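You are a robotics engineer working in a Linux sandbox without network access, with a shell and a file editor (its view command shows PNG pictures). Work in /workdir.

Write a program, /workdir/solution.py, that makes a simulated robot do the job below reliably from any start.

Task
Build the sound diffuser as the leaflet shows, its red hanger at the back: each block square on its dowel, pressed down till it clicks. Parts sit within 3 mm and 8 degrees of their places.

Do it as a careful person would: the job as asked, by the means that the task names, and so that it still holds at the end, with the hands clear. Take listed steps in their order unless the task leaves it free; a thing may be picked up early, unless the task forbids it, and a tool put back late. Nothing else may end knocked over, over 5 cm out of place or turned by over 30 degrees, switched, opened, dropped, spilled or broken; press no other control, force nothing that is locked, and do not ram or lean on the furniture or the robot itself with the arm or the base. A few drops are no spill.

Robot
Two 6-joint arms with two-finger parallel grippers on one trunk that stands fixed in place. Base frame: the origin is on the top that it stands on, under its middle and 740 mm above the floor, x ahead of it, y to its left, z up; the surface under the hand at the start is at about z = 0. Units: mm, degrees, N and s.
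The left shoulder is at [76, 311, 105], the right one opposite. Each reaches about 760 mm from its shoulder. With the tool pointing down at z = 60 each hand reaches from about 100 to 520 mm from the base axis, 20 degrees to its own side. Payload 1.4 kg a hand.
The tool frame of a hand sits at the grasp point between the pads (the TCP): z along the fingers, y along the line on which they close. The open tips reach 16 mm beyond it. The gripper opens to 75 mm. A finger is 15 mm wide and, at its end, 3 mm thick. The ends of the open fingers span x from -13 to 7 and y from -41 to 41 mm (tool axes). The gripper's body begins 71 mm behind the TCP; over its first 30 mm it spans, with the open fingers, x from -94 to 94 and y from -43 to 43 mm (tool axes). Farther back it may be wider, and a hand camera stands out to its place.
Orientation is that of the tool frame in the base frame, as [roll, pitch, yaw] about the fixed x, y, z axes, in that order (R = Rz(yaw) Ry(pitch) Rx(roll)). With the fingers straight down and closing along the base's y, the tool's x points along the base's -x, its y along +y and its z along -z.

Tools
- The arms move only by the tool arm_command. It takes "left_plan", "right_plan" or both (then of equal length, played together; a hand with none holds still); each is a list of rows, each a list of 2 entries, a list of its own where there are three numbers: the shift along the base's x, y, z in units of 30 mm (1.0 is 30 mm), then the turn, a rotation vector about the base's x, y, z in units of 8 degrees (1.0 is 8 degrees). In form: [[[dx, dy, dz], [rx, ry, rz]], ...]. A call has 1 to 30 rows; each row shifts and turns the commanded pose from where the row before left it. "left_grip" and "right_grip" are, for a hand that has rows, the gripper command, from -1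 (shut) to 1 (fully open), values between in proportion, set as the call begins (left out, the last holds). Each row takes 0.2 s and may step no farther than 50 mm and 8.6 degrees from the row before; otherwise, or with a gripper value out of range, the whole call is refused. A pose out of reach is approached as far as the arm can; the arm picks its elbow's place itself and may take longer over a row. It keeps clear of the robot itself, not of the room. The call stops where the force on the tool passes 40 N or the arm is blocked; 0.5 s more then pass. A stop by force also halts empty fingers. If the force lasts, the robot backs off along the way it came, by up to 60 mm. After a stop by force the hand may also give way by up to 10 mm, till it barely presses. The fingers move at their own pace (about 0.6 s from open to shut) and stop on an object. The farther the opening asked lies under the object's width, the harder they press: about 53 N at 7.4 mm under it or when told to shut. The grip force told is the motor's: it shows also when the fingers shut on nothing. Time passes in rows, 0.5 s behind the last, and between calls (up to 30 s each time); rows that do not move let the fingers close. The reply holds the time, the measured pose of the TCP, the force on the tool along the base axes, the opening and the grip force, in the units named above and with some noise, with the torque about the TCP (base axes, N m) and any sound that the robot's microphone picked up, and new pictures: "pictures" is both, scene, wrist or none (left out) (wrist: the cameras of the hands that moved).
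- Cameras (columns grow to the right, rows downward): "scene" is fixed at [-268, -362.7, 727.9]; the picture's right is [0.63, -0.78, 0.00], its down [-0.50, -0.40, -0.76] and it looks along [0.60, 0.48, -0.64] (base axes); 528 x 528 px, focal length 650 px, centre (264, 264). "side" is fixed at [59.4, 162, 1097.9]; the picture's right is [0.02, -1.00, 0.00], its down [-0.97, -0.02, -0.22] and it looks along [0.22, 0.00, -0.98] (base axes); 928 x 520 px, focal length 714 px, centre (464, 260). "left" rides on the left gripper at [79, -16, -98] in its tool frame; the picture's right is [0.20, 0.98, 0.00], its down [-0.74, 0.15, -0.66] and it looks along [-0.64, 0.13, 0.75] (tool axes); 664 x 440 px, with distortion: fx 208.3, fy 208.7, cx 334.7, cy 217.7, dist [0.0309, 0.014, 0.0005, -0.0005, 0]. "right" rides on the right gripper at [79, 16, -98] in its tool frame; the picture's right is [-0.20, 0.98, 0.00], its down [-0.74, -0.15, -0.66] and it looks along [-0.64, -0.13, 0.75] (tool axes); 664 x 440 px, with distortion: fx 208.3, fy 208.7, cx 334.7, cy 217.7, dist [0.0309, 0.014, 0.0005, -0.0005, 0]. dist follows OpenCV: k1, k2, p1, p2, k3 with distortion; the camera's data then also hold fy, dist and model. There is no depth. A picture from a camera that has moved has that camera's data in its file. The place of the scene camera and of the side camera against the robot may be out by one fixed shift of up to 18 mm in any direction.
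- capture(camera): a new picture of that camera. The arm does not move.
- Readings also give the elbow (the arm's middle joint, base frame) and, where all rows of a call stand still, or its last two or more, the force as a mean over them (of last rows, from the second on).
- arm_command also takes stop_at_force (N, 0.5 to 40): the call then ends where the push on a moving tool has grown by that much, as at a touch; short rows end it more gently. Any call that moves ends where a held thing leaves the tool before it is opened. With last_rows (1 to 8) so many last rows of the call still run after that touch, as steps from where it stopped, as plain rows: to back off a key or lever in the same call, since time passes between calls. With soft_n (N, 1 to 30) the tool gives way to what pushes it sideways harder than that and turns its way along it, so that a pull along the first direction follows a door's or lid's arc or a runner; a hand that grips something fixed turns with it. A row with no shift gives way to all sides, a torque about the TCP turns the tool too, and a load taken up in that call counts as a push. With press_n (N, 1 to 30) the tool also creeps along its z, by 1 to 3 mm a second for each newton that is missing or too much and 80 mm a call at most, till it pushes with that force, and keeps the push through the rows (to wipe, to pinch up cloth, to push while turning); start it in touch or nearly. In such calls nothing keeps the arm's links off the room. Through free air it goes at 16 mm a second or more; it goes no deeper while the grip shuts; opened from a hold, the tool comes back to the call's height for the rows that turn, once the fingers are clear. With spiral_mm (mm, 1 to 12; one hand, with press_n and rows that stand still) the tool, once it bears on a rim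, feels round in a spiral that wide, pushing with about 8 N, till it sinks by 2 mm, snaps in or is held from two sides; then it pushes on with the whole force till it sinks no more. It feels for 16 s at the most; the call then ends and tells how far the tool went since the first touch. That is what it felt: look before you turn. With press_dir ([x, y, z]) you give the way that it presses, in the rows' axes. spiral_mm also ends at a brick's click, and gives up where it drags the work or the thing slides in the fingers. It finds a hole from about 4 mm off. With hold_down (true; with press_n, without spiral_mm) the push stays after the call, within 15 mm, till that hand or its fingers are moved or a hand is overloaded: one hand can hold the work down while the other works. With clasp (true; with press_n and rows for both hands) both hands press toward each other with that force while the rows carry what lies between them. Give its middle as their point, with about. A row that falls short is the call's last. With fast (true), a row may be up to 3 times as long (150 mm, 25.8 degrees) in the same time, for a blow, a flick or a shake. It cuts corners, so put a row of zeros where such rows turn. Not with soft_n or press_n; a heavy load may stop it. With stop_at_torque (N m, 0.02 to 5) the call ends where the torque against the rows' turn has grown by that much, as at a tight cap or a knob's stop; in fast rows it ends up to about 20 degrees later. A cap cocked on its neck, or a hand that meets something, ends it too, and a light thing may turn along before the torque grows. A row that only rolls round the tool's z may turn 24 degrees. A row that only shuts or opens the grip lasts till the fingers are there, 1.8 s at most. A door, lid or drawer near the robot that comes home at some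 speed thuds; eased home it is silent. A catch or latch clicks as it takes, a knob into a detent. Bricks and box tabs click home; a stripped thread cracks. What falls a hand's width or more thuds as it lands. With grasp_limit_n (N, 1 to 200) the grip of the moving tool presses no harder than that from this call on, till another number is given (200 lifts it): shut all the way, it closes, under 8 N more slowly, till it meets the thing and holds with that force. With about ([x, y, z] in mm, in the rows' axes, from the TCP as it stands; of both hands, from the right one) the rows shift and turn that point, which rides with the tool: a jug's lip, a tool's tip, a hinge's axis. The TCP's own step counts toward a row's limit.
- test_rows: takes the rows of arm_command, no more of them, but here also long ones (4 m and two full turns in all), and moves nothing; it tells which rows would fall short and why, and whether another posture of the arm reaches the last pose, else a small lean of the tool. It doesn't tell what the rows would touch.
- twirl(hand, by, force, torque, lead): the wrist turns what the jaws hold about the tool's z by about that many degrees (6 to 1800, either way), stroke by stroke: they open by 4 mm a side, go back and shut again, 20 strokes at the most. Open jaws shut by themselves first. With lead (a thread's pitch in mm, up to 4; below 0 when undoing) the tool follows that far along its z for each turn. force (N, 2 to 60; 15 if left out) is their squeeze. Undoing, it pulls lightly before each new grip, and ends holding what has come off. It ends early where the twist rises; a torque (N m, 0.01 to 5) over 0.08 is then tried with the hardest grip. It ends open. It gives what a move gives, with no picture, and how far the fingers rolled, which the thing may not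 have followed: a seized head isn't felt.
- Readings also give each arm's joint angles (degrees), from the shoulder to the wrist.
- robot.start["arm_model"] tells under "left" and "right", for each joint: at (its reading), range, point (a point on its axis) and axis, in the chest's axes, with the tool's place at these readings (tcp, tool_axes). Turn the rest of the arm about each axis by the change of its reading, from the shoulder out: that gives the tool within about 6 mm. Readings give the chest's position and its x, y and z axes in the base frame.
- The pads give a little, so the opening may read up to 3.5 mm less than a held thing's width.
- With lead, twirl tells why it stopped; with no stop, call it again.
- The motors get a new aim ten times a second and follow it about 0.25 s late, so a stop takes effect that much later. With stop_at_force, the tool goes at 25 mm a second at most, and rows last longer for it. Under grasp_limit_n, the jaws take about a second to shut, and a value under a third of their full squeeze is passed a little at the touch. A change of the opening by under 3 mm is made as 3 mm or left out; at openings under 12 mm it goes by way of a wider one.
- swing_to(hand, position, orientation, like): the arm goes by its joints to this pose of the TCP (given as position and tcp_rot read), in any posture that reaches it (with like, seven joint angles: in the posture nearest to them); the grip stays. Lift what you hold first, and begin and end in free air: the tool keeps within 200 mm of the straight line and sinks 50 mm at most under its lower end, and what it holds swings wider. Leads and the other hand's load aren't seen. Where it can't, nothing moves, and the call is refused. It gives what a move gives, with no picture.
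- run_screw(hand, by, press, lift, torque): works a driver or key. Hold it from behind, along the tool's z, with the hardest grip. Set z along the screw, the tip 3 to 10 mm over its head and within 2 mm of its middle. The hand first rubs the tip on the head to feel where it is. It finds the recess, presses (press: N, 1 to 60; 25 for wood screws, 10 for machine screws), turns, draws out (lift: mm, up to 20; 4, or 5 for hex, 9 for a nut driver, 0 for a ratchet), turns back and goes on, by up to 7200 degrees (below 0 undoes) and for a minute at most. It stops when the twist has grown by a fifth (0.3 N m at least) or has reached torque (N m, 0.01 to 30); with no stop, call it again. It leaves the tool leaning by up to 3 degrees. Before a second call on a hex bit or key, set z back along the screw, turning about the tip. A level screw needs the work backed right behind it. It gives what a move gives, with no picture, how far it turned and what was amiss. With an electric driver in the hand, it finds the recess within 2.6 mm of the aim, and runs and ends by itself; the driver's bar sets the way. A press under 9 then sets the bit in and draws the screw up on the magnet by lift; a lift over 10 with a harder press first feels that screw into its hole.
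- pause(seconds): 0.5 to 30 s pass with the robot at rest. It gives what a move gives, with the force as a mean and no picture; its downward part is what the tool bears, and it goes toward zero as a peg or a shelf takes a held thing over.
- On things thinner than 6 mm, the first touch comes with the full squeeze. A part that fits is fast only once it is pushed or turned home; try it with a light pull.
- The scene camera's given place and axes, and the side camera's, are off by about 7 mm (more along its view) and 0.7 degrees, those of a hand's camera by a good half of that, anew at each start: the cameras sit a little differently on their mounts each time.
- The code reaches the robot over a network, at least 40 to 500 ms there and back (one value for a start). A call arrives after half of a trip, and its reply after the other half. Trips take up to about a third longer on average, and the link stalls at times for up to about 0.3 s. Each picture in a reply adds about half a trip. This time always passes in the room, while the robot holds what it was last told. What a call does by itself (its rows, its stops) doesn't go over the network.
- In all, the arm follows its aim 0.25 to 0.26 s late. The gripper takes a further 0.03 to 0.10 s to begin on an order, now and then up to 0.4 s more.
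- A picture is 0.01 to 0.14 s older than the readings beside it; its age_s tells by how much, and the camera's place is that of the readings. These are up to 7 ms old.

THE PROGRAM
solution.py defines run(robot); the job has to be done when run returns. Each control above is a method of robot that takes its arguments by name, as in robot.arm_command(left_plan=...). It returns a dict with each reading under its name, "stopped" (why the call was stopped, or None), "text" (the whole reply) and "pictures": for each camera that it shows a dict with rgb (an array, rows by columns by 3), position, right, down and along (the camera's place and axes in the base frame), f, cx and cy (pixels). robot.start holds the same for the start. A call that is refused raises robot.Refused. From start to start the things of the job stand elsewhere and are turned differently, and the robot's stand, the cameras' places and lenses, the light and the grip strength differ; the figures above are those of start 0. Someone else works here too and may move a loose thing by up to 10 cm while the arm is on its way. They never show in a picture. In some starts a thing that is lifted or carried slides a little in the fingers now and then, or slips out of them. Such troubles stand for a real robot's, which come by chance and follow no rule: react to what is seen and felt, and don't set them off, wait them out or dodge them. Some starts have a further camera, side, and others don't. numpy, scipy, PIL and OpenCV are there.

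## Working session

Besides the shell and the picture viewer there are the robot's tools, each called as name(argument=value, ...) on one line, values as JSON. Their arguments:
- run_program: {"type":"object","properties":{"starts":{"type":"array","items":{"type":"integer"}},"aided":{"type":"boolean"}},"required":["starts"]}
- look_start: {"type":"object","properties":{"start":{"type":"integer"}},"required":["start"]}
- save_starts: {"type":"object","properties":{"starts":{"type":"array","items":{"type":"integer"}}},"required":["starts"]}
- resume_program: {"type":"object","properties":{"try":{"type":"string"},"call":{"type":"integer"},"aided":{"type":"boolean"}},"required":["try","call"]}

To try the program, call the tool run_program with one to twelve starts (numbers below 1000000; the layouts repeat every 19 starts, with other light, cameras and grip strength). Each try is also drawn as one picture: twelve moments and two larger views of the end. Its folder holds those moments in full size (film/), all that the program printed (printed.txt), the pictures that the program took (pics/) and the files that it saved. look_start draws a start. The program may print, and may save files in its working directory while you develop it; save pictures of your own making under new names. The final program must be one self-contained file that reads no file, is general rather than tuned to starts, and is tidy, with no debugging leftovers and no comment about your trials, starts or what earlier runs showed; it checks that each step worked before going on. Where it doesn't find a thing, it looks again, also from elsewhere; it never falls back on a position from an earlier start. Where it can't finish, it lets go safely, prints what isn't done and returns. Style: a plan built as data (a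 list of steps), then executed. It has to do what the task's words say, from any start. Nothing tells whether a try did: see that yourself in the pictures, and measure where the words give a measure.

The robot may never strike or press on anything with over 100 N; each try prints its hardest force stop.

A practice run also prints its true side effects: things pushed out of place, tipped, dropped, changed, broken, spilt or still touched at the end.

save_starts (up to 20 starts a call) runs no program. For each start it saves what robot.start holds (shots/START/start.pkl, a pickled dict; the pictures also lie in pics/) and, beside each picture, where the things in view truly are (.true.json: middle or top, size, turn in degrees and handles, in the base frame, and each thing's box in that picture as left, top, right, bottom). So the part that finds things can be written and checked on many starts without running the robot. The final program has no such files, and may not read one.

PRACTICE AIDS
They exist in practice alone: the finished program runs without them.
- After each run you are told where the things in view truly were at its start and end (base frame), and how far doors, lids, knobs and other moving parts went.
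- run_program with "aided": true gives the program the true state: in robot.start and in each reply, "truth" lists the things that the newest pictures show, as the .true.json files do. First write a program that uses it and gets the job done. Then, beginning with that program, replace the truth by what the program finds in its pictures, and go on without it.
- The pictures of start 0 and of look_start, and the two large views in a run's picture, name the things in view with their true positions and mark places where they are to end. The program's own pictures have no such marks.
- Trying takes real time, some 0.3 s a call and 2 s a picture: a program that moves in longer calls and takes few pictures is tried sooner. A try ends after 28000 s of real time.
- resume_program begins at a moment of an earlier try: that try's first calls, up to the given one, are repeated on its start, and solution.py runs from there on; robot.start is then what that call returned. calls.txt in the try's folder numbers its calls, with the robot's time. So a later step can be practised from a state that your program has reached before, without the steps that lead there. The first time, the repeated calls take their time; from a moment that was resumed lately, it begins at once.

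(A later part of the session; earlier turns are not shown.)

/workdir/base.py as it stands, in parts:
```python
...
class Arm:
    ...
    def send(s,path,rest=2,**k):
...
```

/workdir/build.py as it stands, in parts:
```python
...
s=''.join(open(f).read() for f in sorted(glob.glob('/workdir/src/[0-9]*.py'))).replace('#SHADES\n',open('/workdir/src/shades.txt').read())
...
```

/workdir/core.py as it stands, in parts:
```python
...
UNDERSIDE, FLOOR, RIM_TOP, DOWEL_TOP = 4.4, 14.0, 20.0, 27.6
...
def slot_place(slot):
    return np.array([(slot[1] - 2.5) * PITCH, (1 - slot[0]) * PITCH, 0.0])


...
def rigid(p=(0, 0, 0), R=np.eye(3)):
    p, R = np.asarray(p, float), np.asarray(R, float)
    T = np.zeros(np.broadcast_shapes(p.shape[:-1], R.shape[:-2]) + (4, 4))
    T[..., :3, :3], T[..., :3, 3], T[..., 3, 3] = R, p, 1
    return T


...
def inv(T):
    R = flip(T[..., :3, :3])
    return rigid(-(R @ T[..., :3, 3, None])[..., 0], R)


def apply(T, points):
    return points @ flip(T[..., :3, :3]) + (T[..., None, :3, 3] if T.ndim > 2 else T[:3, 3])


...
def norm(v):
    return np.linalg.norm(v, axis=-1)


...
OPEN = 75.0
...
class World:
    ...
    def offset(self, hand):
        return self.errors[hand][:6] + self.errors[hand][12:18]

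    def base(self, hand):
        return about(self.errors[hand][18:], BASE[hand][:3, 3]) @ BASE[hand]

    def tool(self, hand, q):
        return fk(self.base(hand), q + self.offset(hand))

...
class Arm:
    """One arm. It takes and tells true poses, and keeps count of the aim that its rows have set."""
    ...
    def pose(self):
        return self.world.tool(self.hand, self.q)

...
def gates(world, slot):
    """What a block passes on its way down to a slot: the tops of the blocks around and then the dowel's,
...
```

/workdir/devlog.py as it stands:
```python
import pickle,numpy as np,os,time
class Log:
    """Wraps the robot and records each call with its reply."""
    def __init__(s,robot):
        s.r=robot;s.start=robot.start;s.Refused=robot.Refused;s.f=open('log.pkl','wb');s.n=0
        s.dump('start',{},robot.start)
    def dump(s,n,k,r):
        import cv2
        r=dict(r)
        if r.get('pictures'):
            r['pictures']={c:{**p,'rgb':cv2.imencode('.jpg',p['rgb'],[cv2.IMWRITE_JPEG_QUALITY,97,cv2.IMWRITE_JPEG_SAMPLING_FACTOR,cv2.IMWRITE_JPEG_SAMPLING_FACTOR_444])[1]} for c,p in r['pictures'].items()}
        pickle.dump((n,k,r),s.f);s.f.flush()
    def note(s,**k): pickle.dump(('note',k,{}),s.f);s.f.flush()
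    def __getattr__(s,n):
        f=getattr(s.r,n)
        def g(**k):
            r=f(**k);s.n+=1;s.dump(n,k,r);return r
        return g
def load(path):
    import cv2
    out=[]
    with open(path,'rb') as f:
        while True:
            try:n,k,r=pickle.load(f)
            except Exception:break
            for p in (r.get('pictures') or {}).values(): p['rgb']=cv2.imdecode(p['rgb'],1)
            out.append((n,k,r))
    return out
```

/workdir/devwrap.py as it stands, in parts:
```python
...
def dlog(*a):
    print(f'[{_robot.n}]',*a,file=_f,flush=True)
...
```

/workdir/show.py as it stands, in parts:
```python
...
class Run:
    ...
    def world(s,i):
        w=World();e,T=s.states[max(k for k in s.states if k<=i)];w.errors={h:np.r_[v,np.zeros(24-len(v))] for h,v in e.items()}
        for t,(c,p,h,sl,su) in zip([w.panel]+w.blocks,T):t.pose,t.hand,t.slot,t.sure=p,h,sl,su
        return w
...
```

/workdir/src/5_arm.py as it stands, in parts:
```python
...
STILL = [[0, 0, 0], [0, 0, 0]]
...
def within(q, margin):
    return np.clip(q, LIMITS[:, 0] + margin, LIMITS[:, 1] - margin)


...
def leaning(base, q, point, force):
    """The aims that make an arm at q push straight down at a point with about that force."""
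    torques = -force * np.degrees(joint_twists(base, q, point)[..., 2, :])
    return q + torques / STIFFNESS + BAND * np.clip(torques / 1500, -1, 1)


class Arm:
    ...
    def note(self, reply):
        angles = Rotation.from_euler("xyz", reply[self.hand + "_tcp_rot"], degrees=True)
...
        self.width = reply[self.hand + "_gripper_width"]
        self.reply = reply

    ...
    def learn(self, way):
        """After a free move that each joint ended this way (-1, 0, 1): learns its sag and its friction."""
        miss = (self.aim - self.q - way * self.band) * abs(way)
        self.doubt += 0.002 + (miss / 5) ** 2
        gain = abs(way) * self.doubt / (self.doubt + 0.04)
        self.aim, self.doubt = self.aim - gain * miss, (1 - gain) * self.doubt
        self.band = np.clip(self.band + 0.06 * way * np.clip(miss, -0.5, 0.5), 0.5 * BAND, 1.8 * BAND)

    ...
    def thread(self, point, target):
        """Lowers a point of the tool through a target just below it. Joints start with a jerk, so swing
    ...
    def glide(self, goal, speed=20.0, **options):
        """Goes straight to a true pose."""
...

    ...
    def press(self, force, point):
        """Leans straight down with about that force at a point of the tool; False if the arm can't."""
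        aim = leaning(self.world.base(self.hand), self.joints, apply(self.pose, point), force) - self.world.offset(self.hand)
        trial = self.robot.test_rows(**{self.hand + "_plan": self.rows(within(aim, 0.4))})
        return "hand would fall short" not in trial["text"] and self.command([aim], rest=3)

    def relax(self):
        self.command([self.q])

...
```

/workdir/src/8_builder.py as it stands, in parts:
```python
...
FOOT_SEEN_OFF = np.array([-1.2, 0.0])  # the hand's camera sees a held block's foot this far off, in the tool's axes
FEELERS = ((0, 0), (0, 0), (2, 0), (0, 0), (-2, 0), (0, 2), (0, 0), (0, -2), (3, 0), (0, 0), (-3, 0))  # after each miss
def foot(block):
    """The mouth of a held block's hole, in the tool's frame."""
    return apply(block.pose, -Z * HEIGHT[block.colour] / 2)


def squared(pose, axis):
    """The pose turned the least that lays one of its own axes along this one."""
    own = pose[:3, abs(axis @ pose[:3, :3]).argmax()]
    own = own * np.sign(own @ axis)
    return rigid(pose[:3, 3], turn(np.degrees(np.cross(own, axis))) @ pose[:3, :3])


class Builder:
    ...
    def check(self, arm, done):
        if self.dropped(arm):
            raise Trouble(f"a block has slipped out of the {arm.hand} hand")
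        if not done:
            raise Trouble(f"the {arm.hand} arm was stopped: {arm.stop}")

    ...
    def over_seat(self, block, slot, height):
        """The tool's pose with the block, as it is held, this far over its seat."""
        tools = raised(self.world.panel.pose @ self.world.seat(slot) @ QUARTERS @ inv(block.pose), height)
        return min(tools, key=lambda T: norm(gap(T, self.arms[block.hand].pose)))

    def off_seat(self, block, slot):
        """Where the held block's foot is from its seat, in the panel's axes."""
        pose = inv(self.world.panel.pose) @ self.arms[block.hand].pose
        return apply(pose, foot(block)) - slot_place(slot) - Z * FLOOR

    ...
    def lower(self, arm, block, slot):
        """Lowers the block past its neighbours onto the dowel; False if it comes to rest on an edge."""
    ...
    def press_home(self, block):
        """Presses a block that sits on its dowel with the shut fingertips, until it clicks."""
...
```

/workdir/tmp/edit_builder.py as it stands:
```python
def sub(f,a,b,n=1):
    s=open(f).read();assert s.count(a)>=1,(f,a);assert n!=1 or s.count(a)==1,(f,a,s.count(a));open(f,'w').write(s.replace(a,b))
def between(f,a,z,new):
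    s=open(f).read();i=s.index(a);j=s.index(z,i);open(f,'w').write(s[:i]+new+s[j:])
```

```bash
cd /workdir && cat dev.sh; bash dev.sh; echo rc=$?; wc -l src/*.py core.py solution.py; cat src/5_arm.py
```

```text
cd /workdir && python3 build.py && (echo 'import os;os.environ["OMP_NUM_THREADS"]=os.environ["OPENBLAS_NUM_THREADS"]="1"'; cat core.py devwrap.py) > solution.py && python3 -c "import solution" && python3 -m pyflakes core.py 2>/dev/null
rc=1
   187 src/1_geometry.py
   332 src/2_pictures.py
   402 src/3_world.py
   151 src/4_blocks.py
   194 src/5_arm.py
   114 src/6_room.py
   214 src/7_plan.py
   523 src/8_builder.py
  2131 core.py
  2223 solution.py
  6471 total


# ---------------------------------------------------------------------------------- moving an arm

BAND = np.array([0.3, 0.9, 0.75, 0.55, 0.72, 0.55])  # how far friction lets each joint trail its aim
STIFFNESS = np.radians([80e3, 80e3, 80e3, 10e3, 10e3, 10e3])  # of the joints, N mm a degree
STILL = [[0, 0, 0], [0, 0, 0]]


class Trouble(Exception):
    """A step didn't work."""


def straight(A, B, count=12):
    """Poses on the straight way from A to B."""
    return about(np.linspace(0, 1, count + 1)[:, None] * gap(A, B), A[:3, 3]) @ A


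def raised(T, height):
    return rigid(Z * height) @ T


def within(q, margin):
    return np.clip(q, LIMITS[:, 0] + margin, LIMITS[:, 1] - margin)


def densify(stops, step=1.5):
    """Joint angles at small steps through the given ones."""
    return np.vstack([stops[:1]] + [np.linspace(a, b, 2 + int(abs(b - a).max() / step))[1:]
                                    for a, b in zip(stops, stops[1:])])


def lifted(base, q, level, back=0.0):
    """Joint angles with the tool raised to a level and drawn toward the arm's foot; the tool may lean more."""
    T = fk(base, q)
    out = (T - base)[:3, 3] * (1, 1, 0)
    back = min(back, max(norm(out) - 230, 0))
    for more in (0, 20, 50, 100):
        angles = ik(base, rigid(Z * max(level - T[2, 3], 0) - out / norm(out) * (back + more)) @ T)
        if np.isfinite(angles).all():
            return np.clip(angles, np.minimum(q, LIMITS[:, 0] + 4), np.maximum(q, LIMITS[:, 1] - 4))
    return q


def leaning(base, q, point, force):
    """The aims that make an arm at q push straight down at a point with about that force."""
    torques = -force * np.degrees(joint_twists(base, q, point)[..., 2, :])
    return q + torques / STIFFNESS + BAND * np.clip(torques / 1500, -1, 1)


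class Arm:
    """One arm. It takes and tells true poses, and keeps count of the aim that its rows have set."""

    def __init__(self, robot, world, hand):
        self.robot, self.world, self.hand = robot, world, hand
        self.note(robot.start)
        self.aim, self.doubt, self.band = self.q.copy(), np.full(6, 0.2), BAND.copy()
        self.white = self.stop = None
        self.parked = self.clicked = False

    def note(self, reply):
        angles = Rotation.from_euler("xyz", reply[self.hand + "_tcp_rot"], degrees=True)
        self.q = ik(BASE[self.hand], rigid(reply[self.hand + "_position"], angles.as_matrix()))
        self.width = reply[self.hand + "_gripper_width"]
        self.reply = reply

    @property
    def joints(self):
        return self.q + self.world.offset(self.hand)

    @property
    def pose(self):
        return self.world.tool(self.hand, self.q)

    def solve(self, tools):
        """True joint angles for true poses."""
        return ik(self.world.base(self.hand), tools)

    def rows(self, aims):
        poses, rows = fk(BASE[self.hand], np.vstack([self.aim, aims])), []
        for step in map(gap, poses, poses[1:]):
            parts = 1 + int(max(norm(step[:3]) / 48, norm(step[3:]) / 8.3))
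            rows += [[(step[:3] / 30 / parts).tolist(), (step[3:] / 8 / parts).tolist()]] * parts
        return rows

    def command(self, aims=(), rest=2, width=None):
        """Sends rows through these aims; False if the call was stopped."""
        aims = within(np.reshape(aims, (-1, 6)), 0.4)
        rows = self.rows(aims) + [STILL] * rest
        grip = {} if width is None else {self.hand + "_grip": float(np.clip(2 * width / OPEN - 1, -1, 1))}
        for start in range(0, len(rows), 30):
            self.note(self.robot.arm_command(**{self.hand + "_plan": rows[start:start + 30]}, **grip))
            self.clicked |= "snap" in str(self.reply.get("heard"))
            self.stop = self.reply["stopped"] or ("out of reach" if "out of reach" in self.reply["text"] else None)
            if self.stop:
                self.aim, self.doubt = self.q.copy(), np.ones(6)
                return False
        self.aim = aims[-1] if len(aims) else self.aim
        return True

    def learn(self, way):
        """After a free move that each joint ended this way (-1, 0, 1): learns its sag and its friction."""
        miss = (self.aim - self.q - way * self.band) * abs(way)
        self.doubt += 0.002 + (miss / 5) ** 2
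        gain = abs(way) * self.doubt / (self.doubt + 0.04)
        self.aim, self.doubt = self.aim - gain * miss, (1 - gain) * self.doubt
        self.band = np.clip(self.band + 0.06 * way * np.clip(miss, -0.5, 0.5), 0.5 * BAND, 1.8 * BAND)

    def follow(self, stops, speed=36.0, rest=3, width=None, free=True):
        """Goes through true joint angles, at speed mm a row, each aim leading by its joint's friction."""
        stops = np.array(stops) - self.world.offset(self.hand)
        if slack(stops).min() < -9:
            raise Trouble("a pose is out of reach")
        path = densify(np.vstack([self.q, within(stops, 1.0)]))
        poses = fk(BASE[self.hand], path)
        steps = gap(poses[:-1], poses[1:])
        length = np.r_[0, np.cumsum(np.maximum(norm(steps[:, :3]) / speed, norm(steps[:, 3:]) / 6.0))]
        t = np.linspace(0, 1, int(1.2 * length[-1]) + 2)[1:]
        marks = (t - 0.2 * np.sin(2 * np.pi * t) / (2 * np.pi)) * length[-1]
        at, lead, run, aims = self.q, self.aim - self.q, np.zeros(6), []
        for q in np.transpose([np.interp(marks, length, joint) for joint in path.T]):
            step = np.where(abs(q - at) > 0.12, q - at, 0)
            run = np.where(run * step < 0, step, run + step)
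            at, lead = at + step, np.where(step, np.sign(step) * self.band, lead)
            aims.append(at + lead)
        done = self.command(aims, rest, width)
        if done and free:
            self.learn(np.sign(run) * (abs(run) > 0.3))
        return done

    def nudge(self, steps, free=True):
        """Turns some joints a little and leaves the others' aims as they are."""
        way = np.sign(steps)
        done = self.command([np.where(way, self.q + steps + way * self.band, self.aim)], rest=3)
        if done and free:
            self.learn(way)
        return done

    def thread(self, point, target):
        """Lowers a point of the tool through a target just below it. Joints start with a jerk, so swing
        and wrist line it up first and the shoulder alone takes it through."""
        for remaining in range(7, -1, -1):
            here = apply(self.pose, point)
            moves = joint_twists(self.world.base(self.hand), self.joints, here)[:3, [0, 1, 3]]
            swing, drop, wrist = np.linalg.solve(moves / norm(moves.T), target - here)
            steps = np.array([swing, min(drop - 4.5, 0), wrist])
            if abs(steps).max() > 9:
                return True
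            steps *= (abs(steps) > (0.65, 2.2, 0.8)) * (remaining > 0)
            through = not steps[[0, 2]].any()
            if through:
                steps[1] = drop + 5
            done = self.nudge(np.eye(6)[:, [0, 1, 3]] @ (steps / norm(moves.T)), free=not through)
            if through or not done:
                break
        return done

    def glide(self, goal, speed=20.0, **options):
        """Goes straight to a true pose."""
        return self.follow(self.solve(straight(self.pose, goal))[1:], speed, **options)

    def lift(self, height):
        levels = self.pose[2, 3] + np.linspace(0, height, 5)[1:]
        return self.follow([lifted(self.world.base(self.hand), self.joints, z) for z in levels], 16, 1, free=False)

    def settle(self, goal, point=0 * Z, tries=2):
        """Goes to a true pose and makes up for what friction leaves over, as judged at a point of the tool."""
        done = self.glide(goal)
        for _ in range(tries):
            error = gap(self.pose @ rigid(point), goal @ rigid(point))
            if not done or (norm(error[:2]) < 1.5 and abs(error[2]) < 2 and norm(error[3:]) < 1):
                break
            done = self.follow([self.solve(goal)])
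        return done

    def press(self, force, point):
        """Leans straight down with about that force at a point of the tool; False if the arm can't."""
        aim = leaning(self.world.base(self.hand), self.joints, apply(self.pose, point), force) - self.world.offset(self.hand)
        trial = self.robot.test_rows(**{self.hand + "_plan": self.rows(within(aim, 0.4))})
        return "hand would fall short" not in trial["text"] and self.command([aim], rest=3)

    def relax(self):
        self.command([self.q])

    def grip(self, width):
        self.command(width=width, rest=4)
        self.doubt += 0.02

    def look(self):
        picture = self.robot.capture(camera=self.hand)["pictures"][self.hand]
        view = View(picture, self.hand, self.q, self.width, self.white)
        self.white = view.white
        self.world.place_view(view)
        return view
```

```bash
cd /workdir && ls runs | tail -8; ls runs/020* runs/019* | head -30; for d in runs/018* runs/019* runs/020*; do echo == $d; cat $d/printed.txt | cut -c1-700 | tail -12; done; cat devwrap.py
```

```text
017_start13
017_start14
017_start15
017_start16
017_start9
018_start14
019_start14
020_start14
runs/019_start14:
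calls.txt
film
film.png
printed.txt
solution.py

runs/020_start14:
calls.txt
film
film.png
printed.txt
solution.py
== runs/018_start14
959.6 [328.4, 105.0, 82.9] [-178.3, 29.3, 178.9] [-0.8, -0.5, 3.0] None None ["left joints allow a turn about the tool's z of: [160.0, -80.0]"]
    [('diffu', [347.0, 127.0, 14.0], -90.0, 0), ('blue ', [334.0, 106.0, 61.0], -90.0, 1)]
965.2 [328.8, 104.9, 72.4] [-179.0, 29.8, 177.8] [-1.6, 0.2, 3.6] None stopped in row 2 (left hand): it sank and bears again, or is held from two sides; the commanded pose is now the measured one ["left joints allow a turn about the tool's z of: [160.0, -80.0]", 'the left tool went since the first touch: [0.0, -0.6, -10.3]', 'stopped in row 2 (left hand): it sank and bears again, or is held from two sides; the commanded pose is now the measured one']
    [('diffu', [348.0, 127.0, 14.0], -90.0, 0), ('blue ', [334.0, 106.0, 50.0], -91.0, 0)]
966.6 [328.8, 105.0, 72.5] [-179.0, 29.8, 177.8] [-1.4, 0.6, 2.3] None None ["left joints allow a turn about the tool's z of: [160.0, -80.0]"]
    [('diffu', [348.0, 127.0, 14.0], -90.0, 0), ('blue ', [334.0, 106.0, 50.0], -91.0, 0)]
968.3 [328.8, 105.1, 72.5] [-179.0, 29.8, 177.8] [1.1, 0.2, -0.5] None None ["left joints allow a turn about the tool's z of: [160.0, -80.0]"]
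    [('diffu', [348.0, 127.0, 14.0], -90.0, 0), ('blue ', [334.0, 106.0, 50.0], -92.0, 0)]
== runs/019_start14
961.8 [331.3, 105.2, 142.5] [-179.0, 29.0, 178.5] [-0.2, -0.2, -1.5] None None []
    [('diffu', [348.0, 127.0, 14.0], -90.0, 0), ('blue ', [336.0, 106.0, 120.0], -90.0, 1)]
963.3 [343.0, 106.7, 153.6] [-178.4, 30.5, 178.8] [-1.6, 0.3, -2.0] None None []
    [('diffu', [348.0, 127.0, 14.0], -90.0, 0), ('blue ', [347.0, 106.0, 131.0], -91.0, 1)]
983.1 [341.7, 105.3, 120.0] [-177.3, 34.3, 179.8] [-1.7, 0.0, 9.6] None None ['the left tool went since the first touch: [-0.4, 0.0, -0.5]']
    [('diffu', [348.0, 127.0, 14.0], -90.0, 0), ('blue ', [349.0, 105.0, 99.0], -90.0, 5)]
984.5 [341.7, 105.2, 120.1] [-177.3, 34.3, 179.7] [-1.9, -0.6, 9.2] None None []
    [('diffu', [348.0, 127.0, 14.0], -90.0, 0), ('blue ', [349.0, 105.0, 99.0], -90.0, 5)]
986.3 [328.5, 110.4, 127.6] [-178.8, 30.7, 178.1] [-0.8, 1.9, -1.5] None None []
    [('diffu', [348.0, 127.0, 14.0], -90.0, 0), ('blue ', [334.0, 111.0, 106.0], -91.0, 1)]
== runs/020_start14
961.8 [331.3, 105.2, 142.5] [-179.0, 29.0, 178.5] [-0.2, -0.2, -1.5] None None []
    []
963.3 [343.0, 106.7, 153.6] [-178.4, 30.5, 178.8] [-1.6, 0.3, -2.0] None None []
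    []
983.1 [342.1, 105.7, 120.3] [-177.2, 34.0, 179.6] [-1.2, 0.1, 8.9] None None ['the left tool went since the first touch: [-0.2, 0.1, -0.4]']
    []
984.4 [342.4, 105.9, 121.0] [-176.9, 34.6, 179.8] [-0.9, -0.4, 0.6] None stopped in row 1 (left hand): the force on the tool changed by as much as was asked; the commanded pose now lies on the row's line, as far along as the tool got []
    []
985.8 [342.4, 105.8, 121.0] [-176.9, 34.6, 179.8] [0.1, 0.9, -1.4] None None []
    []
987.6 [340.9, 107.5, 145.3] [-177.6, 33.9, 179.4] [-1.1, 1.2, -0.9] None None []
    []
# dev instrumentation: appended after core for development runs
import sys,time,pickle,functools
sys.path.insert(0,'/workdir')
from devlog import Log
np.set_printoptions(precision=1,suppress=True,linewidth=220)
_f=None;_robot=None;_B=None
def dlog(*a):
    print(f'[{_robot.n}]',*a,file=_f,flush=True)
def _d(x):
    if isinstance(x,Thing):
        p=x.pose;return f"{x.colour}#{(x.span.start-54)//6}"+('' if p is None else f"{'(hand)' if x.hand else '|' if p[2,2]>.7 else '_'}{p[:3,3]}s{x.sure:.1f}")
    if isinstance(x,Arm):return x.hand
    if isinstance(x,np.ndarray) and x.shape==(4,4):return f"T{x[:3,3]}t{np.degrees(np.arctan2(-x[2,0],-x[2,2])):.0f}y{heading(x@rigid(R=spin(1,180))):.0f}"
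    if isinstance(x,(list,tuple)):return '('+' '.join(_d(i) for i in x)+')' if len(x)<7 else f'<{len(x)}>'
    if isinstance(x,(View,Journey)) or callable(x):return ''
    return str(x)[:40]
def _trace(cls,name):
    f=getattr(cls,name)
    @functools.wraps(f)
    def g(self,*a,**k):
        dlog(name,*map(_d,a))
        try:r=f(self,*a,**k)
        except Trouble as e:raise
        if r is False and name in('pick','insert','put_down','lower'):dlog('  !!',name,'-> False')
        return r
    setattr(cls,name,g)
for n in 'turn_panel pick put_down insert press_home recover regain search find lower'.split():_trace(Builder,n)
_obs=World.observe
def _observe(self,view,sought=()):
    was={t:t.pose for t in [self.panel]+self.blocks if t.pose is not None}
    gone=_obs(self,view,sought)
    s=''
    for t in dict.fromkeys([self.panel,*sought,*gone,*filter(None,[self.held(view.hand)])]):
        if t.pose is not None:
            c,sh=self.agreement(view,t);s+=f' {t.colour}:{c}/{sh:.2f}{gap(was[t],t.pose)}'
    dlog('    look',view.hand,s,'GONE '+' '.join(map(_d,gone)) if gone else '')
    _robot.note(state=(self.errors,[(t.colour,t.pose,t.hand,t.slot,t.sure) for t in [self.panel]+self.blocks]),n=_robot.n)
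    return gone
World.observe=_observe
_cmd=Arm.command
def _command(self,*a,**k):
    r=_cmd(self,*a,**k);rp=self.reply;b=self.world.held(self.hand)
    F=np.array(rp[self.hand+'_wrist_force']);s=''
    fr=sys._getframe(1)
    names=[]
    while fr:names.append(fr.f_code.co_name);fr=fr.f_back
    if b and 'insert' in names and 'hover' not in names and self.world.panel.pose is not None:
        P=inv(self.world.panel.pose)@self.pose@b.pose;ft=apply(P,-Z*HEIGHT[b.colour]/2);sl=min(SLOTS,key=lambda s:norm(slot_place(s)-ft))
        s=f" foot{ft-slot_place(sl)-Z*FLOOR} lean{np.degrees(P[:2,2])} yaw{wrap(heading(P),90):.1f}"
    if s or self.stop or rp.get('heard') or norm(F)>9:dlog('      cmd',[n for n in names if n not in('follow','glide','g','nudge','_command2')][0],s,'F',F,'w',self.width,rp.get('heard') or '',(self.stop or '')[:150])
    return r
Arm.command=_command
import json
_opt=json.load(open('/workdir/tmp/dev.json'));_rng=np.random.default_rng(_opt.get('seed',0))
_cmd2=Arm.command
def _command2(self,aims=(),rest=2,width=None):
    fr=sys._getframe(2);b=self.world.held(self.hand)
    if b and fr.f_code.co_name=='travel' and len(aims)>6 and _rng.random()<_opt.get('drop',0):
        k=int(_rng.uniform(_opt.get('from',.2),1)*(len(aims)-2));dlog('  !! TEST DROP',_d(b))
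        _cmd2(self,aims[:k],0) if k else None;_cmd2(self,aims[k:k+3],1,60);_cmd2(self,(),4,0);self.stop='left the tool';return False
    return _cmd2(self,aims,rest,width)
Arm.command=_command2
_print=print
def print(*a,**k):
    _print(*a,**k)
    if 'file' not in k and _f:
        e=sys.exc_info()[1]
        if not isinstance(e,Trouble):dlog('  SAY',*a)
        if e is not None and not isinstance(e,Trouble):
            import traceback;dlog(traceback.format_exc())
_rec=Builder.recover
_ti=Trouble.__init__
def _tinit(self,*a):_ti(self,*a);dlog('  !! TROUBLE',*a)
Trouble.__init__=_tinit
_slide=slide_seen
def slide_seen(view,mount,pose,colour):
    r=_slide(view,mount,pose,colour)
    if r is not None:dlog('  SLID',gap(pose,r))
    return r
_init=Builder.__init__
def _i(self,robot):
    global _B;_B=self;_init(self,robot)
Builder.__init__=_i
_run=run
def run(robot):
    global _f,_robot
    _f=open('trace.txt','w');_robot=Log(robot);t=time.process_time()
    try:_run(_robot)
    finally:
        w=_B.world
        print('calls',_robot.n,'cpu',round(time.process_time()-t),'seated',len(w.seated()),'home',sum(b.home for b in w.blocks),'heading',None if w.panel.pose is None else round(heading(w.panel.pose),1))
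```

```bash
cd /workdir && cat src/7_plan.py src/6_room.py
```

```text
# -------------------------------------------------------------------------------------- planning

RELEASE = 52.0  # the opening that just frees a block
REGRASP = 8.0  # the cost of one more move, against those of tight room and stretched joints
USUAL_PUSH = 26.0  # N that click most blocks home
PANEL_AHEAD = 335.0  # so far ahead, the hands have room over all of its dowels
QUARTERS = rigid(R=spin(2, (0, 90, 180, 270)))


@lru_cache(None)
def grasps(colour):
    """Tool poses in a block's frame, and what each costs."""
    half = block_half(colour)
    heights = sorted({end * max(half[2] - depth, 0) for depth in (9, 14, 20, 32) for end in (1, -1)})
    tilt, z = (a.ravel() for a in np.meshgrid(np.arange(-180, 180, 5), heights))
    x = -4 * np.sin(np.radians(tilt)) * (abs(wrap(tilt, 180)) > 42)
    holds = tool_pose(np.c_[x, 0 * x, z], 0, tilt) @ rigid(-PAD)
    free = (box_distance(apply(holds, BODY[:, :3]), np.eye(4), half) - BODY[:, 3]).min(1) > 10
    return holds[free], np.interp(half[2] - abs(z[free]), (9, 14, 20), (1.5, 0.6, 0))


def tilt_of(holds):
    return np.degrees(np.arccos(np.clip(-holds[..., 2, 2], -1, 1)))


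def leeway(world, hand, tools):
    return slack(ik(world.base(hand), tools) - world.offset(hand))


def cramped(hand, tools, points, force):
    """From 0 to 1: how far a push with that force would aim the camera into the arm's own foot."""
    aimed = fk(BASE[hand], leaning(BASE[hand], ik(BASE[hand], tools), points, force)) @ MOUNT[hand]
    return np.nan_to_num(np.clip((80 - norm((aimed - BASE[hand])[:, :2, 3])) / 30, 0, 1))


def hold_costs(room, hand, block, places, holds, lift, push=0):
    """What it costs to have the hand on a block at each place in each hold, and the tool poses for that."""
    tools = (places[:, None] @ QUARTERS)[:, None] @ holds[:, None]
    flat, cost = tools.reshape(-1, 4, 4), np.full(tools.shape[:3], np.inf)
    index = np.nonzero((flat[:, 2, 2] < -0.3) & (abs(flat[:, 2, 1]) < 0.75))[0]
    spare = np.minimum(leeway(room.world, hand, flat[index]) - 3, leeway(room.world, hand, raised(flat[index], lift)) - 1.5)
    index, spare = index[spare > 0], spare[spare > 0]
    if len(index):
        clear = room.clearance(hand, flat[index], hand_balls(hand, RELEASE), block)
        cost.flat[index] = np.where(clear > 1.5, 14 * np.exp(-clear / 3.5) + 5 * np.exp(-spare / 5), np.inf)
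        cost.flat[index] += 3 * room.setbacks(hand, flat[index]) + 4 * flat[index, 2, 1] ** 2
        if push:
            cost.flat[index] += 10 * cramped(hand, flat[index], places[index // cost[0].size, :3, 3], push)
    return cost.min(2), np.take_along_axis(tools, cost.argmin(2)[..., None, None, None], 2)[:, :, 0]


def free_spots(room, near, count=12):
    """Places on the table and the trays, well apart, where a block can be set down on its way from near to the panel."""
    grid = room.grid[::3, ::3].reshape(-1, 3)
    table, tray = (sample(room.elbow_room(floor), cells(grid)) for floor in (room.bare, room.trays()))
    grid, space = grid + np.outer(tray > table, Z * TRAY_TOP), np.maximum(table, tray)
    reach = np.array([norm((grid - BASE[hand][:3, 3])[:, :2]) for hand in HANDS])
    roomy = (space > 54) & (grid[:, 0] > 130) & (reach.min(0) > 190) & (reach.min(0) < 450)
    worth = np.minimum(space, 75) + 0.3 * np.minimum(sample(room.to_edge, cells(grid)), 120) - 0.04 * detour(room, near, grid)
    worth, spots = np.where(roomy, worth, -np.inf), []
    while len(spots) < count and np.isfinite(worth.max()):
        spots.append(grid[worth.argmax()])
        worth[norm(grid - spots[-1]) < 75] = -np.inf
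    return np.reshape(spots, (-1, 3))


def detour(room, start, points):
    return norm((points - start)[:, :2]) + norm((points - room.world.panel.pose[:3, 3])[:, :2])


def gates(world, slot):
    """What a block passes on its way down to a slot: the tops of the blocks around and then the dowel's,
    each as the place over the slot where its foot has most room."""
    around = [(slot_place(other) - slot_place(slot), HEIGHT[b.colour]) for other, b in world.seated().items()
              if abs(np.subtract(other, slot)).max() == 1]
    shifts, result = np.array([(x, y, 0) for x in (-1.2, 0, 1.2) for y in (-1.2, 0, 1.2)]), []
    for level in sorted({height for _, height in around}, reverse=True):
        gaps = np.array([abs(place - shifts).max(1) - WIDTH for place, height in around if height >= level])
        result.append(shifts[np.argmin(np.exp(-gaps).sum(0) + 0.01 * norm(shifts))] + Z * level)
    return result + [Z * (DOWEL_TOP - FLOOR)]


def entry_height(world, slot):
    return gates(world, slot)[0][2]


class Journey:
    """The cheapest way for a block to a free dowel of its colour, if need be by way of the table:
    to change hands, to stand it up or to take a better hold."""

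    def __init__(self, room, block, origin):
        self.room, self.world, self.block, self.origin = room, room.world, block, origin
        self.slots = [s for s in SLOTS if LEAFLET[s[0]][s[1]] == block.colour and s not in self.world.seated()]
        self.holds, self.hold_cost = grasps(block.colour)
        costs = np.array([self.seat_costs(hand, self.holds) for hand in HANDS])
        least = np.minimum((costs + self.hold_cost).min((0, 2)), 15)
        self.delay = 1.3 * (least.max() - least)  # the hardest slots come first, while there is most room
        self.onward = dict(zip(HANDS, (costs + self.delay[:, None]).min(1)))
        self.stages = self.remaining = None

    def seat_costs(self, hand, holds):
        tilt = tilt_of(holds) * np.sign(-holds[:, 2, 0])
        awkward = np.where((tilt > -12) & (tilt < 42), 0.003 * (tilt - 17) ** 2, np.inf)
        return awkward + np.array([hold_costs(self.room, hand, self.block, (self.world.panel.pose @ self.world.seat(slot))[None],
                                              holds, entry_height(self.world, slot) + 20, USUAL_PUSH)[0][0] for slot in self.slots])

    def stage(self):
        """Works out what remains to be done from each way of resting on a free spot."""
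        height, here = HEIGHT[self.block.colour], self.origin
        rests = np.concatenate([rigid(Z * height / 2, spin(2, np.arange(0, 90, 22.5))),
                                rigid(Z * WIDTH / 2, spin(2, np.arange(0, 360, 22.5)) @ spin(1, 90))])
        self.stages = (rigid(free_spots(self.room, here)[:, None]) @ rests).reshape(-1, 4, 4)
        effort = REGRASP + 0.004 * detour(self.room, here, self.stages[:, :3, 3])
        costs = {hand: hold_costs(self.room, hand, self.block, self.stages, self.holds, 30)[0] for hand in HANDS}
        for _ in range(3):
            self.remaining = effort + np.min([(costs[h] + self.hold_cost + self.onward[h]).min(1) for h in HANDS], 0)
            for hand in HANDS:
                by_table = np.min(costs[hand] + self.remaining[:, None], 0, initial=np.inf)
                self.onward[hand] = np.minimum(self.onward[hand], by_table)

    def pick(self, hands=HANDS):
        """The cost of the whole way, the hand that picks the block and its pose."""
        options = []
        for hand in hands:
            cost, tools = hold_costs(self.room, hand, self.block, self.block.pose[None], self.holds, 30)
            total = cost[0] + self.hold_cost + self.onward[hand]
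            options.append((total.min(), hand, tools[0, total.argmin()]))
        best = min(options, key=lambda option: option[0])
        if best[0] > REGRASP + 3 and self.stages is None:
            self.stage()
            return self.pick(hands)
        return best

    def destination(self):
        """For the block as it is held: a slot, or None for the table, and its pose there."""
        hand, hold = self.block.hand, inv(self.block.pose)[None]
        costs = self.seat_costs(hand, hold)[:, 0] + self.delay + (np.inf if self.block.askew else 0)
        if costs.min() > REGRASP + 2:
            if self.stages is None:
                self.stage()
            by_table = hold_costs(self.room, hand, self.block, self.stages, hold, 30)[0][:, 0]
            costs = np.r_[costs, by_table + np.minimum(self.remaining, 99)]
        best = costs.argmin()
        if np.isinf(costs[best]):
            raise Trouble("the block can't be set down as it is held")
        if best >= len(self.slots):
            return None, self.stages[best - len(self.slots)]
        return self.slots[best], self.world.panel.pose @ self.world.seat(self.slots[best])


def route(room, hand, start, goal, shape, margin):
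    """Joint angles that lead up, across and down again, as low as leaves that margin."""
    def clearance(stops):
        return room.clearance(hand, fk(base, densify(np.array(stops), 2.5)), shape, walls=15).min()

    base = room.world.base(hand)
    ends = [(q, fk(base, q)[2, 3], min(clearance([q]), margin) - 3) for q in (start, goal)]
    low, best = min(height for _, height, _ in ends), (-np.inf, None)
    for rise, back in sorted(itertools.product((0, 25, 50, 80, 115, 155, 200), (0, 60, -60, 130)), key=norm):
        level = low + rise
        legs = [[q] + [lifted(base, q, z) for z in np.linspace(height, level, 4)[1:] if z > height] for q, height, _ in ends]
        across = [lifted(base, q, level, back) for q in (start, goal)]
        spare = min([clearance(leg) - need for leg, (_, _, need) in zip(legs, ends)]
                    + [clearance([legs[0][-1], *across, legs[1][-1]]) - margin])
        if spare > best[0] + 1:
            best = spare, legs[0][1:] + across + legs[1][::-1]
        if spare >= 0:
            break
    if best[0] < -margin:
        raise Trouble("there is no clear way")
    return best[1]


def panel_path(room):
    """The panel's way: to where it has room to turn, round to its heading, and on to where the hands reach it well."""
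    pose = room.world.panel.pose
    angle = wrap(HEADING - heading(pose))
    turns = spin(2, heading(pose) + np.linspace(0, angle, 2 + int(abs(angle) / 5)))
    centres = pose[:3, 3] + np.array([(x, y, 0) for x in range(-120, 121, 6) for y in range(-150, 151, 6)])
    swept = cells(centres[:, None, None] + PANEL_OUTLINE @ flip(turns))
    space = np.minimum(sample(room.elbow_room(room.bare, moving=True), swept).min(2), 16)
    leaflet = np.minimum(sample(room.to_leaflet, swept).min(2), 32)
    goal = centres[np.argmax(space[:, -1] + 0.5 * leaflet[:, -1] - 0.1 * abs(centres[:, 0] - PANEL_AHEAD) - 0.03 * centres[:, 1])]
    pivot = centres[np.argmax(space.min(1) + 0.3 * leaflet.min(1) - 0.02 * (norm(centres - pose[:3, 3]) + 2 * norm(centres - goal)))]
    return np.concatenate([straight(pose, rigid(pivot, turns[0]), 4), rigid(pivot, turns[1:]),
                           straight(rigid(pivot, turns[-1]), rigid(goal, turns[-1]), 4)[1:]])


def panel_stroke(room):
    """The hand and the tool poses that take the panel farthest along its way, held by its middle dowels."""
    world, path = room.world, panel_path(room)
    options = []
    for hand, yaw, tilt in itertools.product(HANDS, (90, 270), (12, 4, 22)):
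        tools = path @ tool_pose(Z * (FLOOR + 3.5), yaw, tilt) @ rigid((-3, 0, -16))
        spare = np.minimum(leeway(world, hand, tools), leeway(world, hand, raised(tools, 35))) - 3
        clear = room.clearance(hand, tools, hand_balls(hand, 66), world.panel) - 5
        count = np.argmin(np.r_[np.minimum(spare, clear) > 0, False])
        if count:
            options.append((count + 0.02 * min(spare[:count].min(), 10), hand, tools[:count]))
    if not options:
        raise Trouble("the panel is out of reach")
    return max(options, key=lambda option: option[0])[1:]


def viewpoints(hand, target, yaws, heights=np.arange(150, 221, 10)):
    """Tool poses whose camera has the target just ahead of the fingers, and how awkward each is."""
    yaw, tilt, roll, z = (a.ravel() for a in np.meshgrid(yaws, np.arange(-20, 41, 4), np.arange(-24, 25, 6), heights))
    R = tool_pose(0 * Z, yaw, tilt, roll)[:, :3, :3]
    sight, eye = R @ (-0.34, 0, 0.94), R @ MOUNT[hand][:3, 3]
    tools = rigid(target + sight * ((z + eye[:, 2] - target[2]) / sight[:, 2])[:, None] - eye, R)
    good = slack(ik(BASE[hand], tools)) > 5
    return tools[good], (abs(tilt) + 0.7 * abs(roll) - 0.25 * z)[good]


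# ----------------------------------------------------------------------------- keeping clear

CELL = 4.0
MAP = np.array([[-140.0, -560.0], [720.0, 880.0]])
POSTS = ((0, 0, 80), (60, 300, 60), (60, -300, 105))  # the camera's pole, the left arm's foot, the other arm: x, y, radius
FLAT_THINGS = 9.0  # the height of trays and boards
PANEL_OUTLINE = np.vstack([box_edges(np.r_[PANEL_HALF, 0], "wood", 20.0)[:, :3], CORNERS * np.r_[PANEL_HALF, 0],
                           HANGER.mean(0) + CORNERS * (HANGER[1] - HANGER[0]) / 2]) * (1, 1, 0)
FAR = 40.0  # distances count up to this
BODY = np.array(  # the hand behind its fingers, as balls in the tool's frame: x, y, z, radius
    [(x, y, -78, 10) for x in (-87, -65, -43, -20, 3) for y in (-38, -13, 13, 38)]
    + [(-44, 0, z, 32) for z in (-105, -135, -165)] + [(-44, 0, z, 38) for z in (-205, -245)]
    + [(x, 0, -114, 12) for x in (0, 25, 50)], float)


def balls(points, radius=0.0):
    return np.c_[points.reshape(-1, 3), np.full(points.size // 3, radius)]


def hand_balls(hand, width):
    return np.vstack([balls(finger_points(width)), BODY, (88, -16 * SIDE[hand], -108, 21)])


def block_balls(colour, pose=np.eye(4)):
    steps = np.stack(np.meshgrid(*[(-1, 0, 1)] * 3), -1).reshape(-1, 3)
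    return balls(apply(pose, steps * block_half(colour)))


def distance_map(blocked):
    return cv2.distanceTransform((~blocked).astype(np.uint8), cv2.DIST_L2, 5) * CELL - CELL / 2


def cells(points):
    return (points[..., :2] - MAP[0]) / CELL


def patches(mask):
    """A mask's larger patches."""
    _, labels, stats, _ = cv2.connectedComponentsWithStats(cv2.morphologyEx(np.uint8(mask), cv2.MORPH_OPEN, np.ones((3, 3))))
    areas = stats[1:, cv2.CC_STAT_AREA]
    return np.isin(labels, 1 + np.nonzero(areas > 0.3 * areas.max(initial=0))[0])


class Room:
    """A map of the table, the trays and the leaflet, and how near things come to what stands there."""

    def __init__(self, world):
        self.world = world
        self.grid = np.stack(np.meshgrid(*(np.arange(low, high, CELL) for low, high in MAP.T), [0.0]), -1)[:, :, 0]
        self.table, self.paper, self.wood, self.bare, self.to_edge = np.zeros((5,) + self.grid.shape[:2], np.float32)
        self.to_leaflet = np.full_like(self.table, 999)
        self.failures = []  # hands and tool poses that have led to trouble

    def learn(self, view):
        pixels = view.project(self.grid)
        table, paper, cream, wood = (sample(view.shows[m], pixels) for m in ("table", "paper", "cream", "wood"))
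        weight = 0.6 * sample(view.clear, pixels) * np.exp(-(norm(self.grid - view.pose[:3, 3]) / 520) ** 4)
        for known, seen in ((self.table, table), (self.paper, paper), (self.wood, wood)):
            known += weight * (seen - (table + paper + cream + wood) * known)
        self.bare = (cv2.medianBlur(self.table, 3) > np.maximum(0.3, self.paper)).astype(np.float32)
        top = patches(self.bare)
        self.to_edge = distance_map(~(np.maximum.accumulate(top) & np.maximum.accumulate(top[::-1])[::-1]))
        sheet = np.uint8(patches((self.paper > np.maximum(0.2, self.table)) & (self.grid[..., 0] > 420)))
        if sheet.any():
            fill(sheet, np.argwhere(sheet)[:, ::-1])
            self.to_leaflet = distance_map(sheet > 0)

    def trays(self):
        return (cv2.medianBlur(self.wood, 3) > 0.6) & (self.to_edge > 0)

    def obstacles(self, skip=None, lost=True):
        world = self.world
        boxes = [(b.pose, block_half(b.colour)) for b in world.loose() if b is not skip]
        for thing in world.lost() if lost else ():  # may be anywhere near where it was
            blocks, reach = (world.seated().values(), 240) if thing is world.panel else ([thing], 110)
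            boxes.append((rigid(thing.last), np.array([reach, reach, FLOOR + max([WIDTH] + [HEIGHT[b.colour] for b in blocks])])))
        if world.panel.pose is not None and skip is not world.panel:
            pose = world.panel.pose
            boxes += world.panel_boxes(pose)[1:] + [(pose, np.r_[PANEL_HALF, RIM_TOP])]
            boxes += [(pose @ rigid(slot_place(slot)), np.array([DOWEL_RADIUS, DOWEL_RADIUS, DOWEL_TOP]))
                      for slot in SLOTS if slot not in world.seated()]
        return boxes

    def clearance(self, hand, poses, shape, skip=None, walls=0.0):
        """For each pose, how far the balls of a shape keep from everything; walls count that much farther."""
        if len(poses) > 1500:
            return np.concatenate([self.clearance(hand, part, shape, skip, walls) for part in np.array_split(poses, 2)])
        points = apply(poses.astype(np.float32), shape[:, :3].astype(np.float32)).reshape(-1, 3)
        (x, y, z), radii = points.T.copy(), np.tile(shape[:, 3].astype(np.float32), len(poses))
        leaflet = FAR * 3 - sample(FAR * 3 - self.to_leaflet, cells(points - 0.2 * np.outer(z, X)))
        wall = np.minimum.reduce([leaflet] + [np.hypot(x - px, y - py * SIDE[hand]) - radius for px, py, radius in POSTS])
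        nearest = np.minimum(wall + walls, z - FLAT_THINGS * (sample(self.bare, cells(points)) < 0.99))
        for pose, half in self.obstacles(skip):
            reach = abs(pose[:3, :3]) @ half + FAR
            near = np.nonzero((abs(y - pose[1, 3]) - radii < reach[1]) & (z - radii < pose[2, 3] + reach[2]))[0]
            near = near[abs(x[near] - pose[0, 3]) - radii[near] < reach[0]]
            nearest[near] = np.minimum(nearest[near], box_distance(points[near], pose, half))
        return np.minimum((nearest - radii).reshape(len(poses), len(shape)).min(1), FAR)

    def setbacks(self, hand, tools):
        """How often tool poses much like these have led to trouble."""
        return sum((norm(tools[:, :3, 3] - T[:3, 3]) < 35) & ((tools[:, :3, :3] * T[:3, :3]).sum((1, 2)) > 2.85)
                   for failed, T in self.failures if failed == hand)

    def elbow_room(self, floor, moving=None):
        """A map of the distance to the nearest place that isn't free floor of this kind; the panel may be moving."""
        taken, own = (floor < 0.5).astype(np.uint8), np.zeros(floor.shape, np.uint8)
        fill(own, cells(apply(self.world.panel.pose, PANEL_OUTLINE)))
        taken[cv2.dilate(own, np.ones((7, 7) if moving else (1, 1))) > 0] = not moving
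        for block in self.world.loose():
            fill(taken, cells(apply(block.pose, CORNERS * block_half(block.colour))))
        return distance_map(taken > 0)
```

```bash
cd /workdir && cp -r src tmp/src_ctx7 && cat > tmp/e1.py <<'EOF'
exec(open('/workdir/tmp/edit_builder.py').read())
f='src/5_arm.py'
between(f,'    def command(self, aims','    def learn(self, way)','''    def send(self, rows, **options):
        """Sends one call; False if it was stopped, which leaves the aim where the arm is."""
        self.note(self.robot.arm_command(**{self.hand + "_plan": rows}, **options))
        self.clicked |= "snap" in str(self.reply.get("heard"))
        self.stop = self.reply["stopped"] or ("out of reach" if "out of reach" in self.reply["text"] else None)
        if self.stop:
            self.aim, self.doubt = self.q.copy(), np.ones(6)
        return not self.stop

    def command(self, aims=(), rest=2, width=None):
        """Sends rows through these aims; False if they were stopped."""
        aims = within(np.reshape(aims, (-1, 6)), 0.4)
        rows = self.rows(aims) + [STILL] * rest
        grip = {} if width is None else {self.hand + "_grip": float(np.clip(2 * width / OPEN - 1, -1, 1))}
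        done = all(self.send(rows[start:start + 30], **grip) for start in range(0, len(rows), 30))
        if done and len(aims):
            self.aim = aims[-1]
        return done

''')
between(f,'    def press(self, force, point)','    def relax(self)','''    def feel_round(self):
        """Presses down lightly and feels round for a way in; a last touch ends a push that found none."""
        if self.send([STILL] * 2, press_n=9, press_dir=[0, 0, -1], spiral_mm=3):
            self.send([[[0, 0, -1], [0, 0, 0]]], stop_at_force=1)

    def pressing(self, force, point):
        """The aims for leaning straight down with about that force at a point of the tool."""
        aims = leaning(self.world.base(self.hand), self.joints, apply(self.pose, point), force)
        return within(aims - self.world.offset(self.hand), 0.4)

    def reaches(self, aims):
        return "hand would fall short" not in self.robot.test_rows(**{self.hand + "_plan": self.rows(aims)})["text"]

''')
f='src/8_builder.py'
between(f,'    def lower(self, arm, block, slot)','    def press_home(self','''    def lower(self, arm, block, slot):
        """Lowers the block past its neighbours onto the dowel; False if it comes to rest on an edge."""
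        def over(gate):
            return not arm.clicked and self.off_seat(block, slot)[2] > gate[2] - 3

        def sink(place):
            done = arm.glide(rigid(panel[:3, :3] @ place) @ self.over_seat(block, slot, 0), 7, free=False)
            self.check(arm, done or arm.clicked)
            off = self.off_seat(block, slot) - place
            return arm.clicked or (norm(off[:2]) < 6 and off[2] < 6)

        panel, arm.clicked = self.world.panel.pose, False
        hand_axes = squared(inv(panel) @ arm.pose, Z)[:3, :2]
        aside = hand_axes @ (FOOT_SEEN_OFF + FEELERS[block.misses % len(FEELERS)]) * (1, 1, 0)
        for gate in gates(self.world, slot) + aside:
            if over(gate) and not sink(gate + 4.5 * Z):
                return False
            if over(gate):
                self.check(arm, arm.thread(foot(block), apply(panel, slot_place(slot) + Z * FLOOR + gate)))
            if over(gate) and not sink(gate - 9 * Z):
                arm.feel_round()
                self.check(arm, True)
            if over(gate):
                return False
        return arm.clicked or sink(-2 * Z)

    def push(self, arm, point, forces):
        """Pushes down ever harder, as far as the arm can, until there is a click or nothing bears against the push."""
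        level = apply(arm.pose, point)[2]
        while forces and not arm.clicked and not arm.reaches(arm.pressing(forces[-1] + 3, point)):
            forces = forces[:-1]
        for force in forces:
            if arm.clicked or not arm.command([arm.pressing(force, point)], rest=3) or apply(arm.pose, point)[2] < level - 12:
                break

''')
EOF
python3 tmp/e1.py; cat tmp/edit_builder.py; grep -n "press\b\|\.press(" src/*.py sim.py | head
```

```text
def sub(f,a,b,n=1):
    s=open(f).read();assert s.count(a)>=1,(f,a);assert n!=1 or s.count(a)==1,(f,a,s.count(a));open(f,'w').write(s.replace(a,b))
def between(f,a,z,new):
    s=open(f).read();i=s.index(a);j=s.index(z,i);open(f,'w').write(s[:i]+new+s[j:])
sim.py:26:    def press(s,*a):s.clicked=True;return True
```

```bash
cd /workdir && python3 - <<'EOF'
exec(open('/workdir/tmp/edit_builder.py').read())
sub('devwrap.py','import json\n','''_snd=Arm.send
def _send(self,rows,**k):
    z=self.pose[2,3];r=_snd(self,rows,**k)
    if 'press_n' in k or 'stop_at_force' in k:dlog('  !! SPIRAL' if 'press_n' in k else '  !! RESYNC','dz',round(self.pose[2,3]-z,1),self.reply[self.hand+'_wrist_force'],self.reply.get('heard') or '',self.stop,[l for l in self.reply['text'].split('\\n') if 'first touch' in l])
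    return r
Arm.send=_send
import json
''')
sub('sim.py','    def press(s,*a):s.clicked=True;return True','    def pressing(s,*a):return s.q\n    def reaches(s,*a):s.clicked=True;return True\n    def feel_round(s):pass')
EOF
sed -i 's/ && python3 -m pyflakes core.py 2>\/dev\/null//' dev.sh; bash dev.sh; echo $?; cat tmp/dev.json; cat odd.sh brief.sh; free -m
```

```text
0
{}
#!/bin/bash
# only what went amiss, for each run dir given
for d in "$@"; do echo "== $d $(grep -h '^calls' $d/printed.txt) picks $(grep -c '\] pick' $d/trace.txt) puts $(grep -c '\] put_down' $d/trace.txt)"; grep -E '!!|SAY|SLID|Error|regain|press_home|search' $d/trace.txt | grep -v "SAY calls" | sed -E 's/ +/ /g; s/T\[/[/; s/\[ /[/g' | cut -c1-130 | head -${N:-25}; done
#!/bin/bash
# short trace: actions and troubles only
grep -v -E "^\[[0-9]+\]       cmd|\] lower|     look " $1/trace.txt | sed -E 's/ +/ /g; s/T\[/[/; s/\[ /[/g' | cut -c1-${2:-150}
               total        used        free      shared  buff/cache   available
Mem:            3984         388        3528          13         298        3596
Swap:              0           0           0
```

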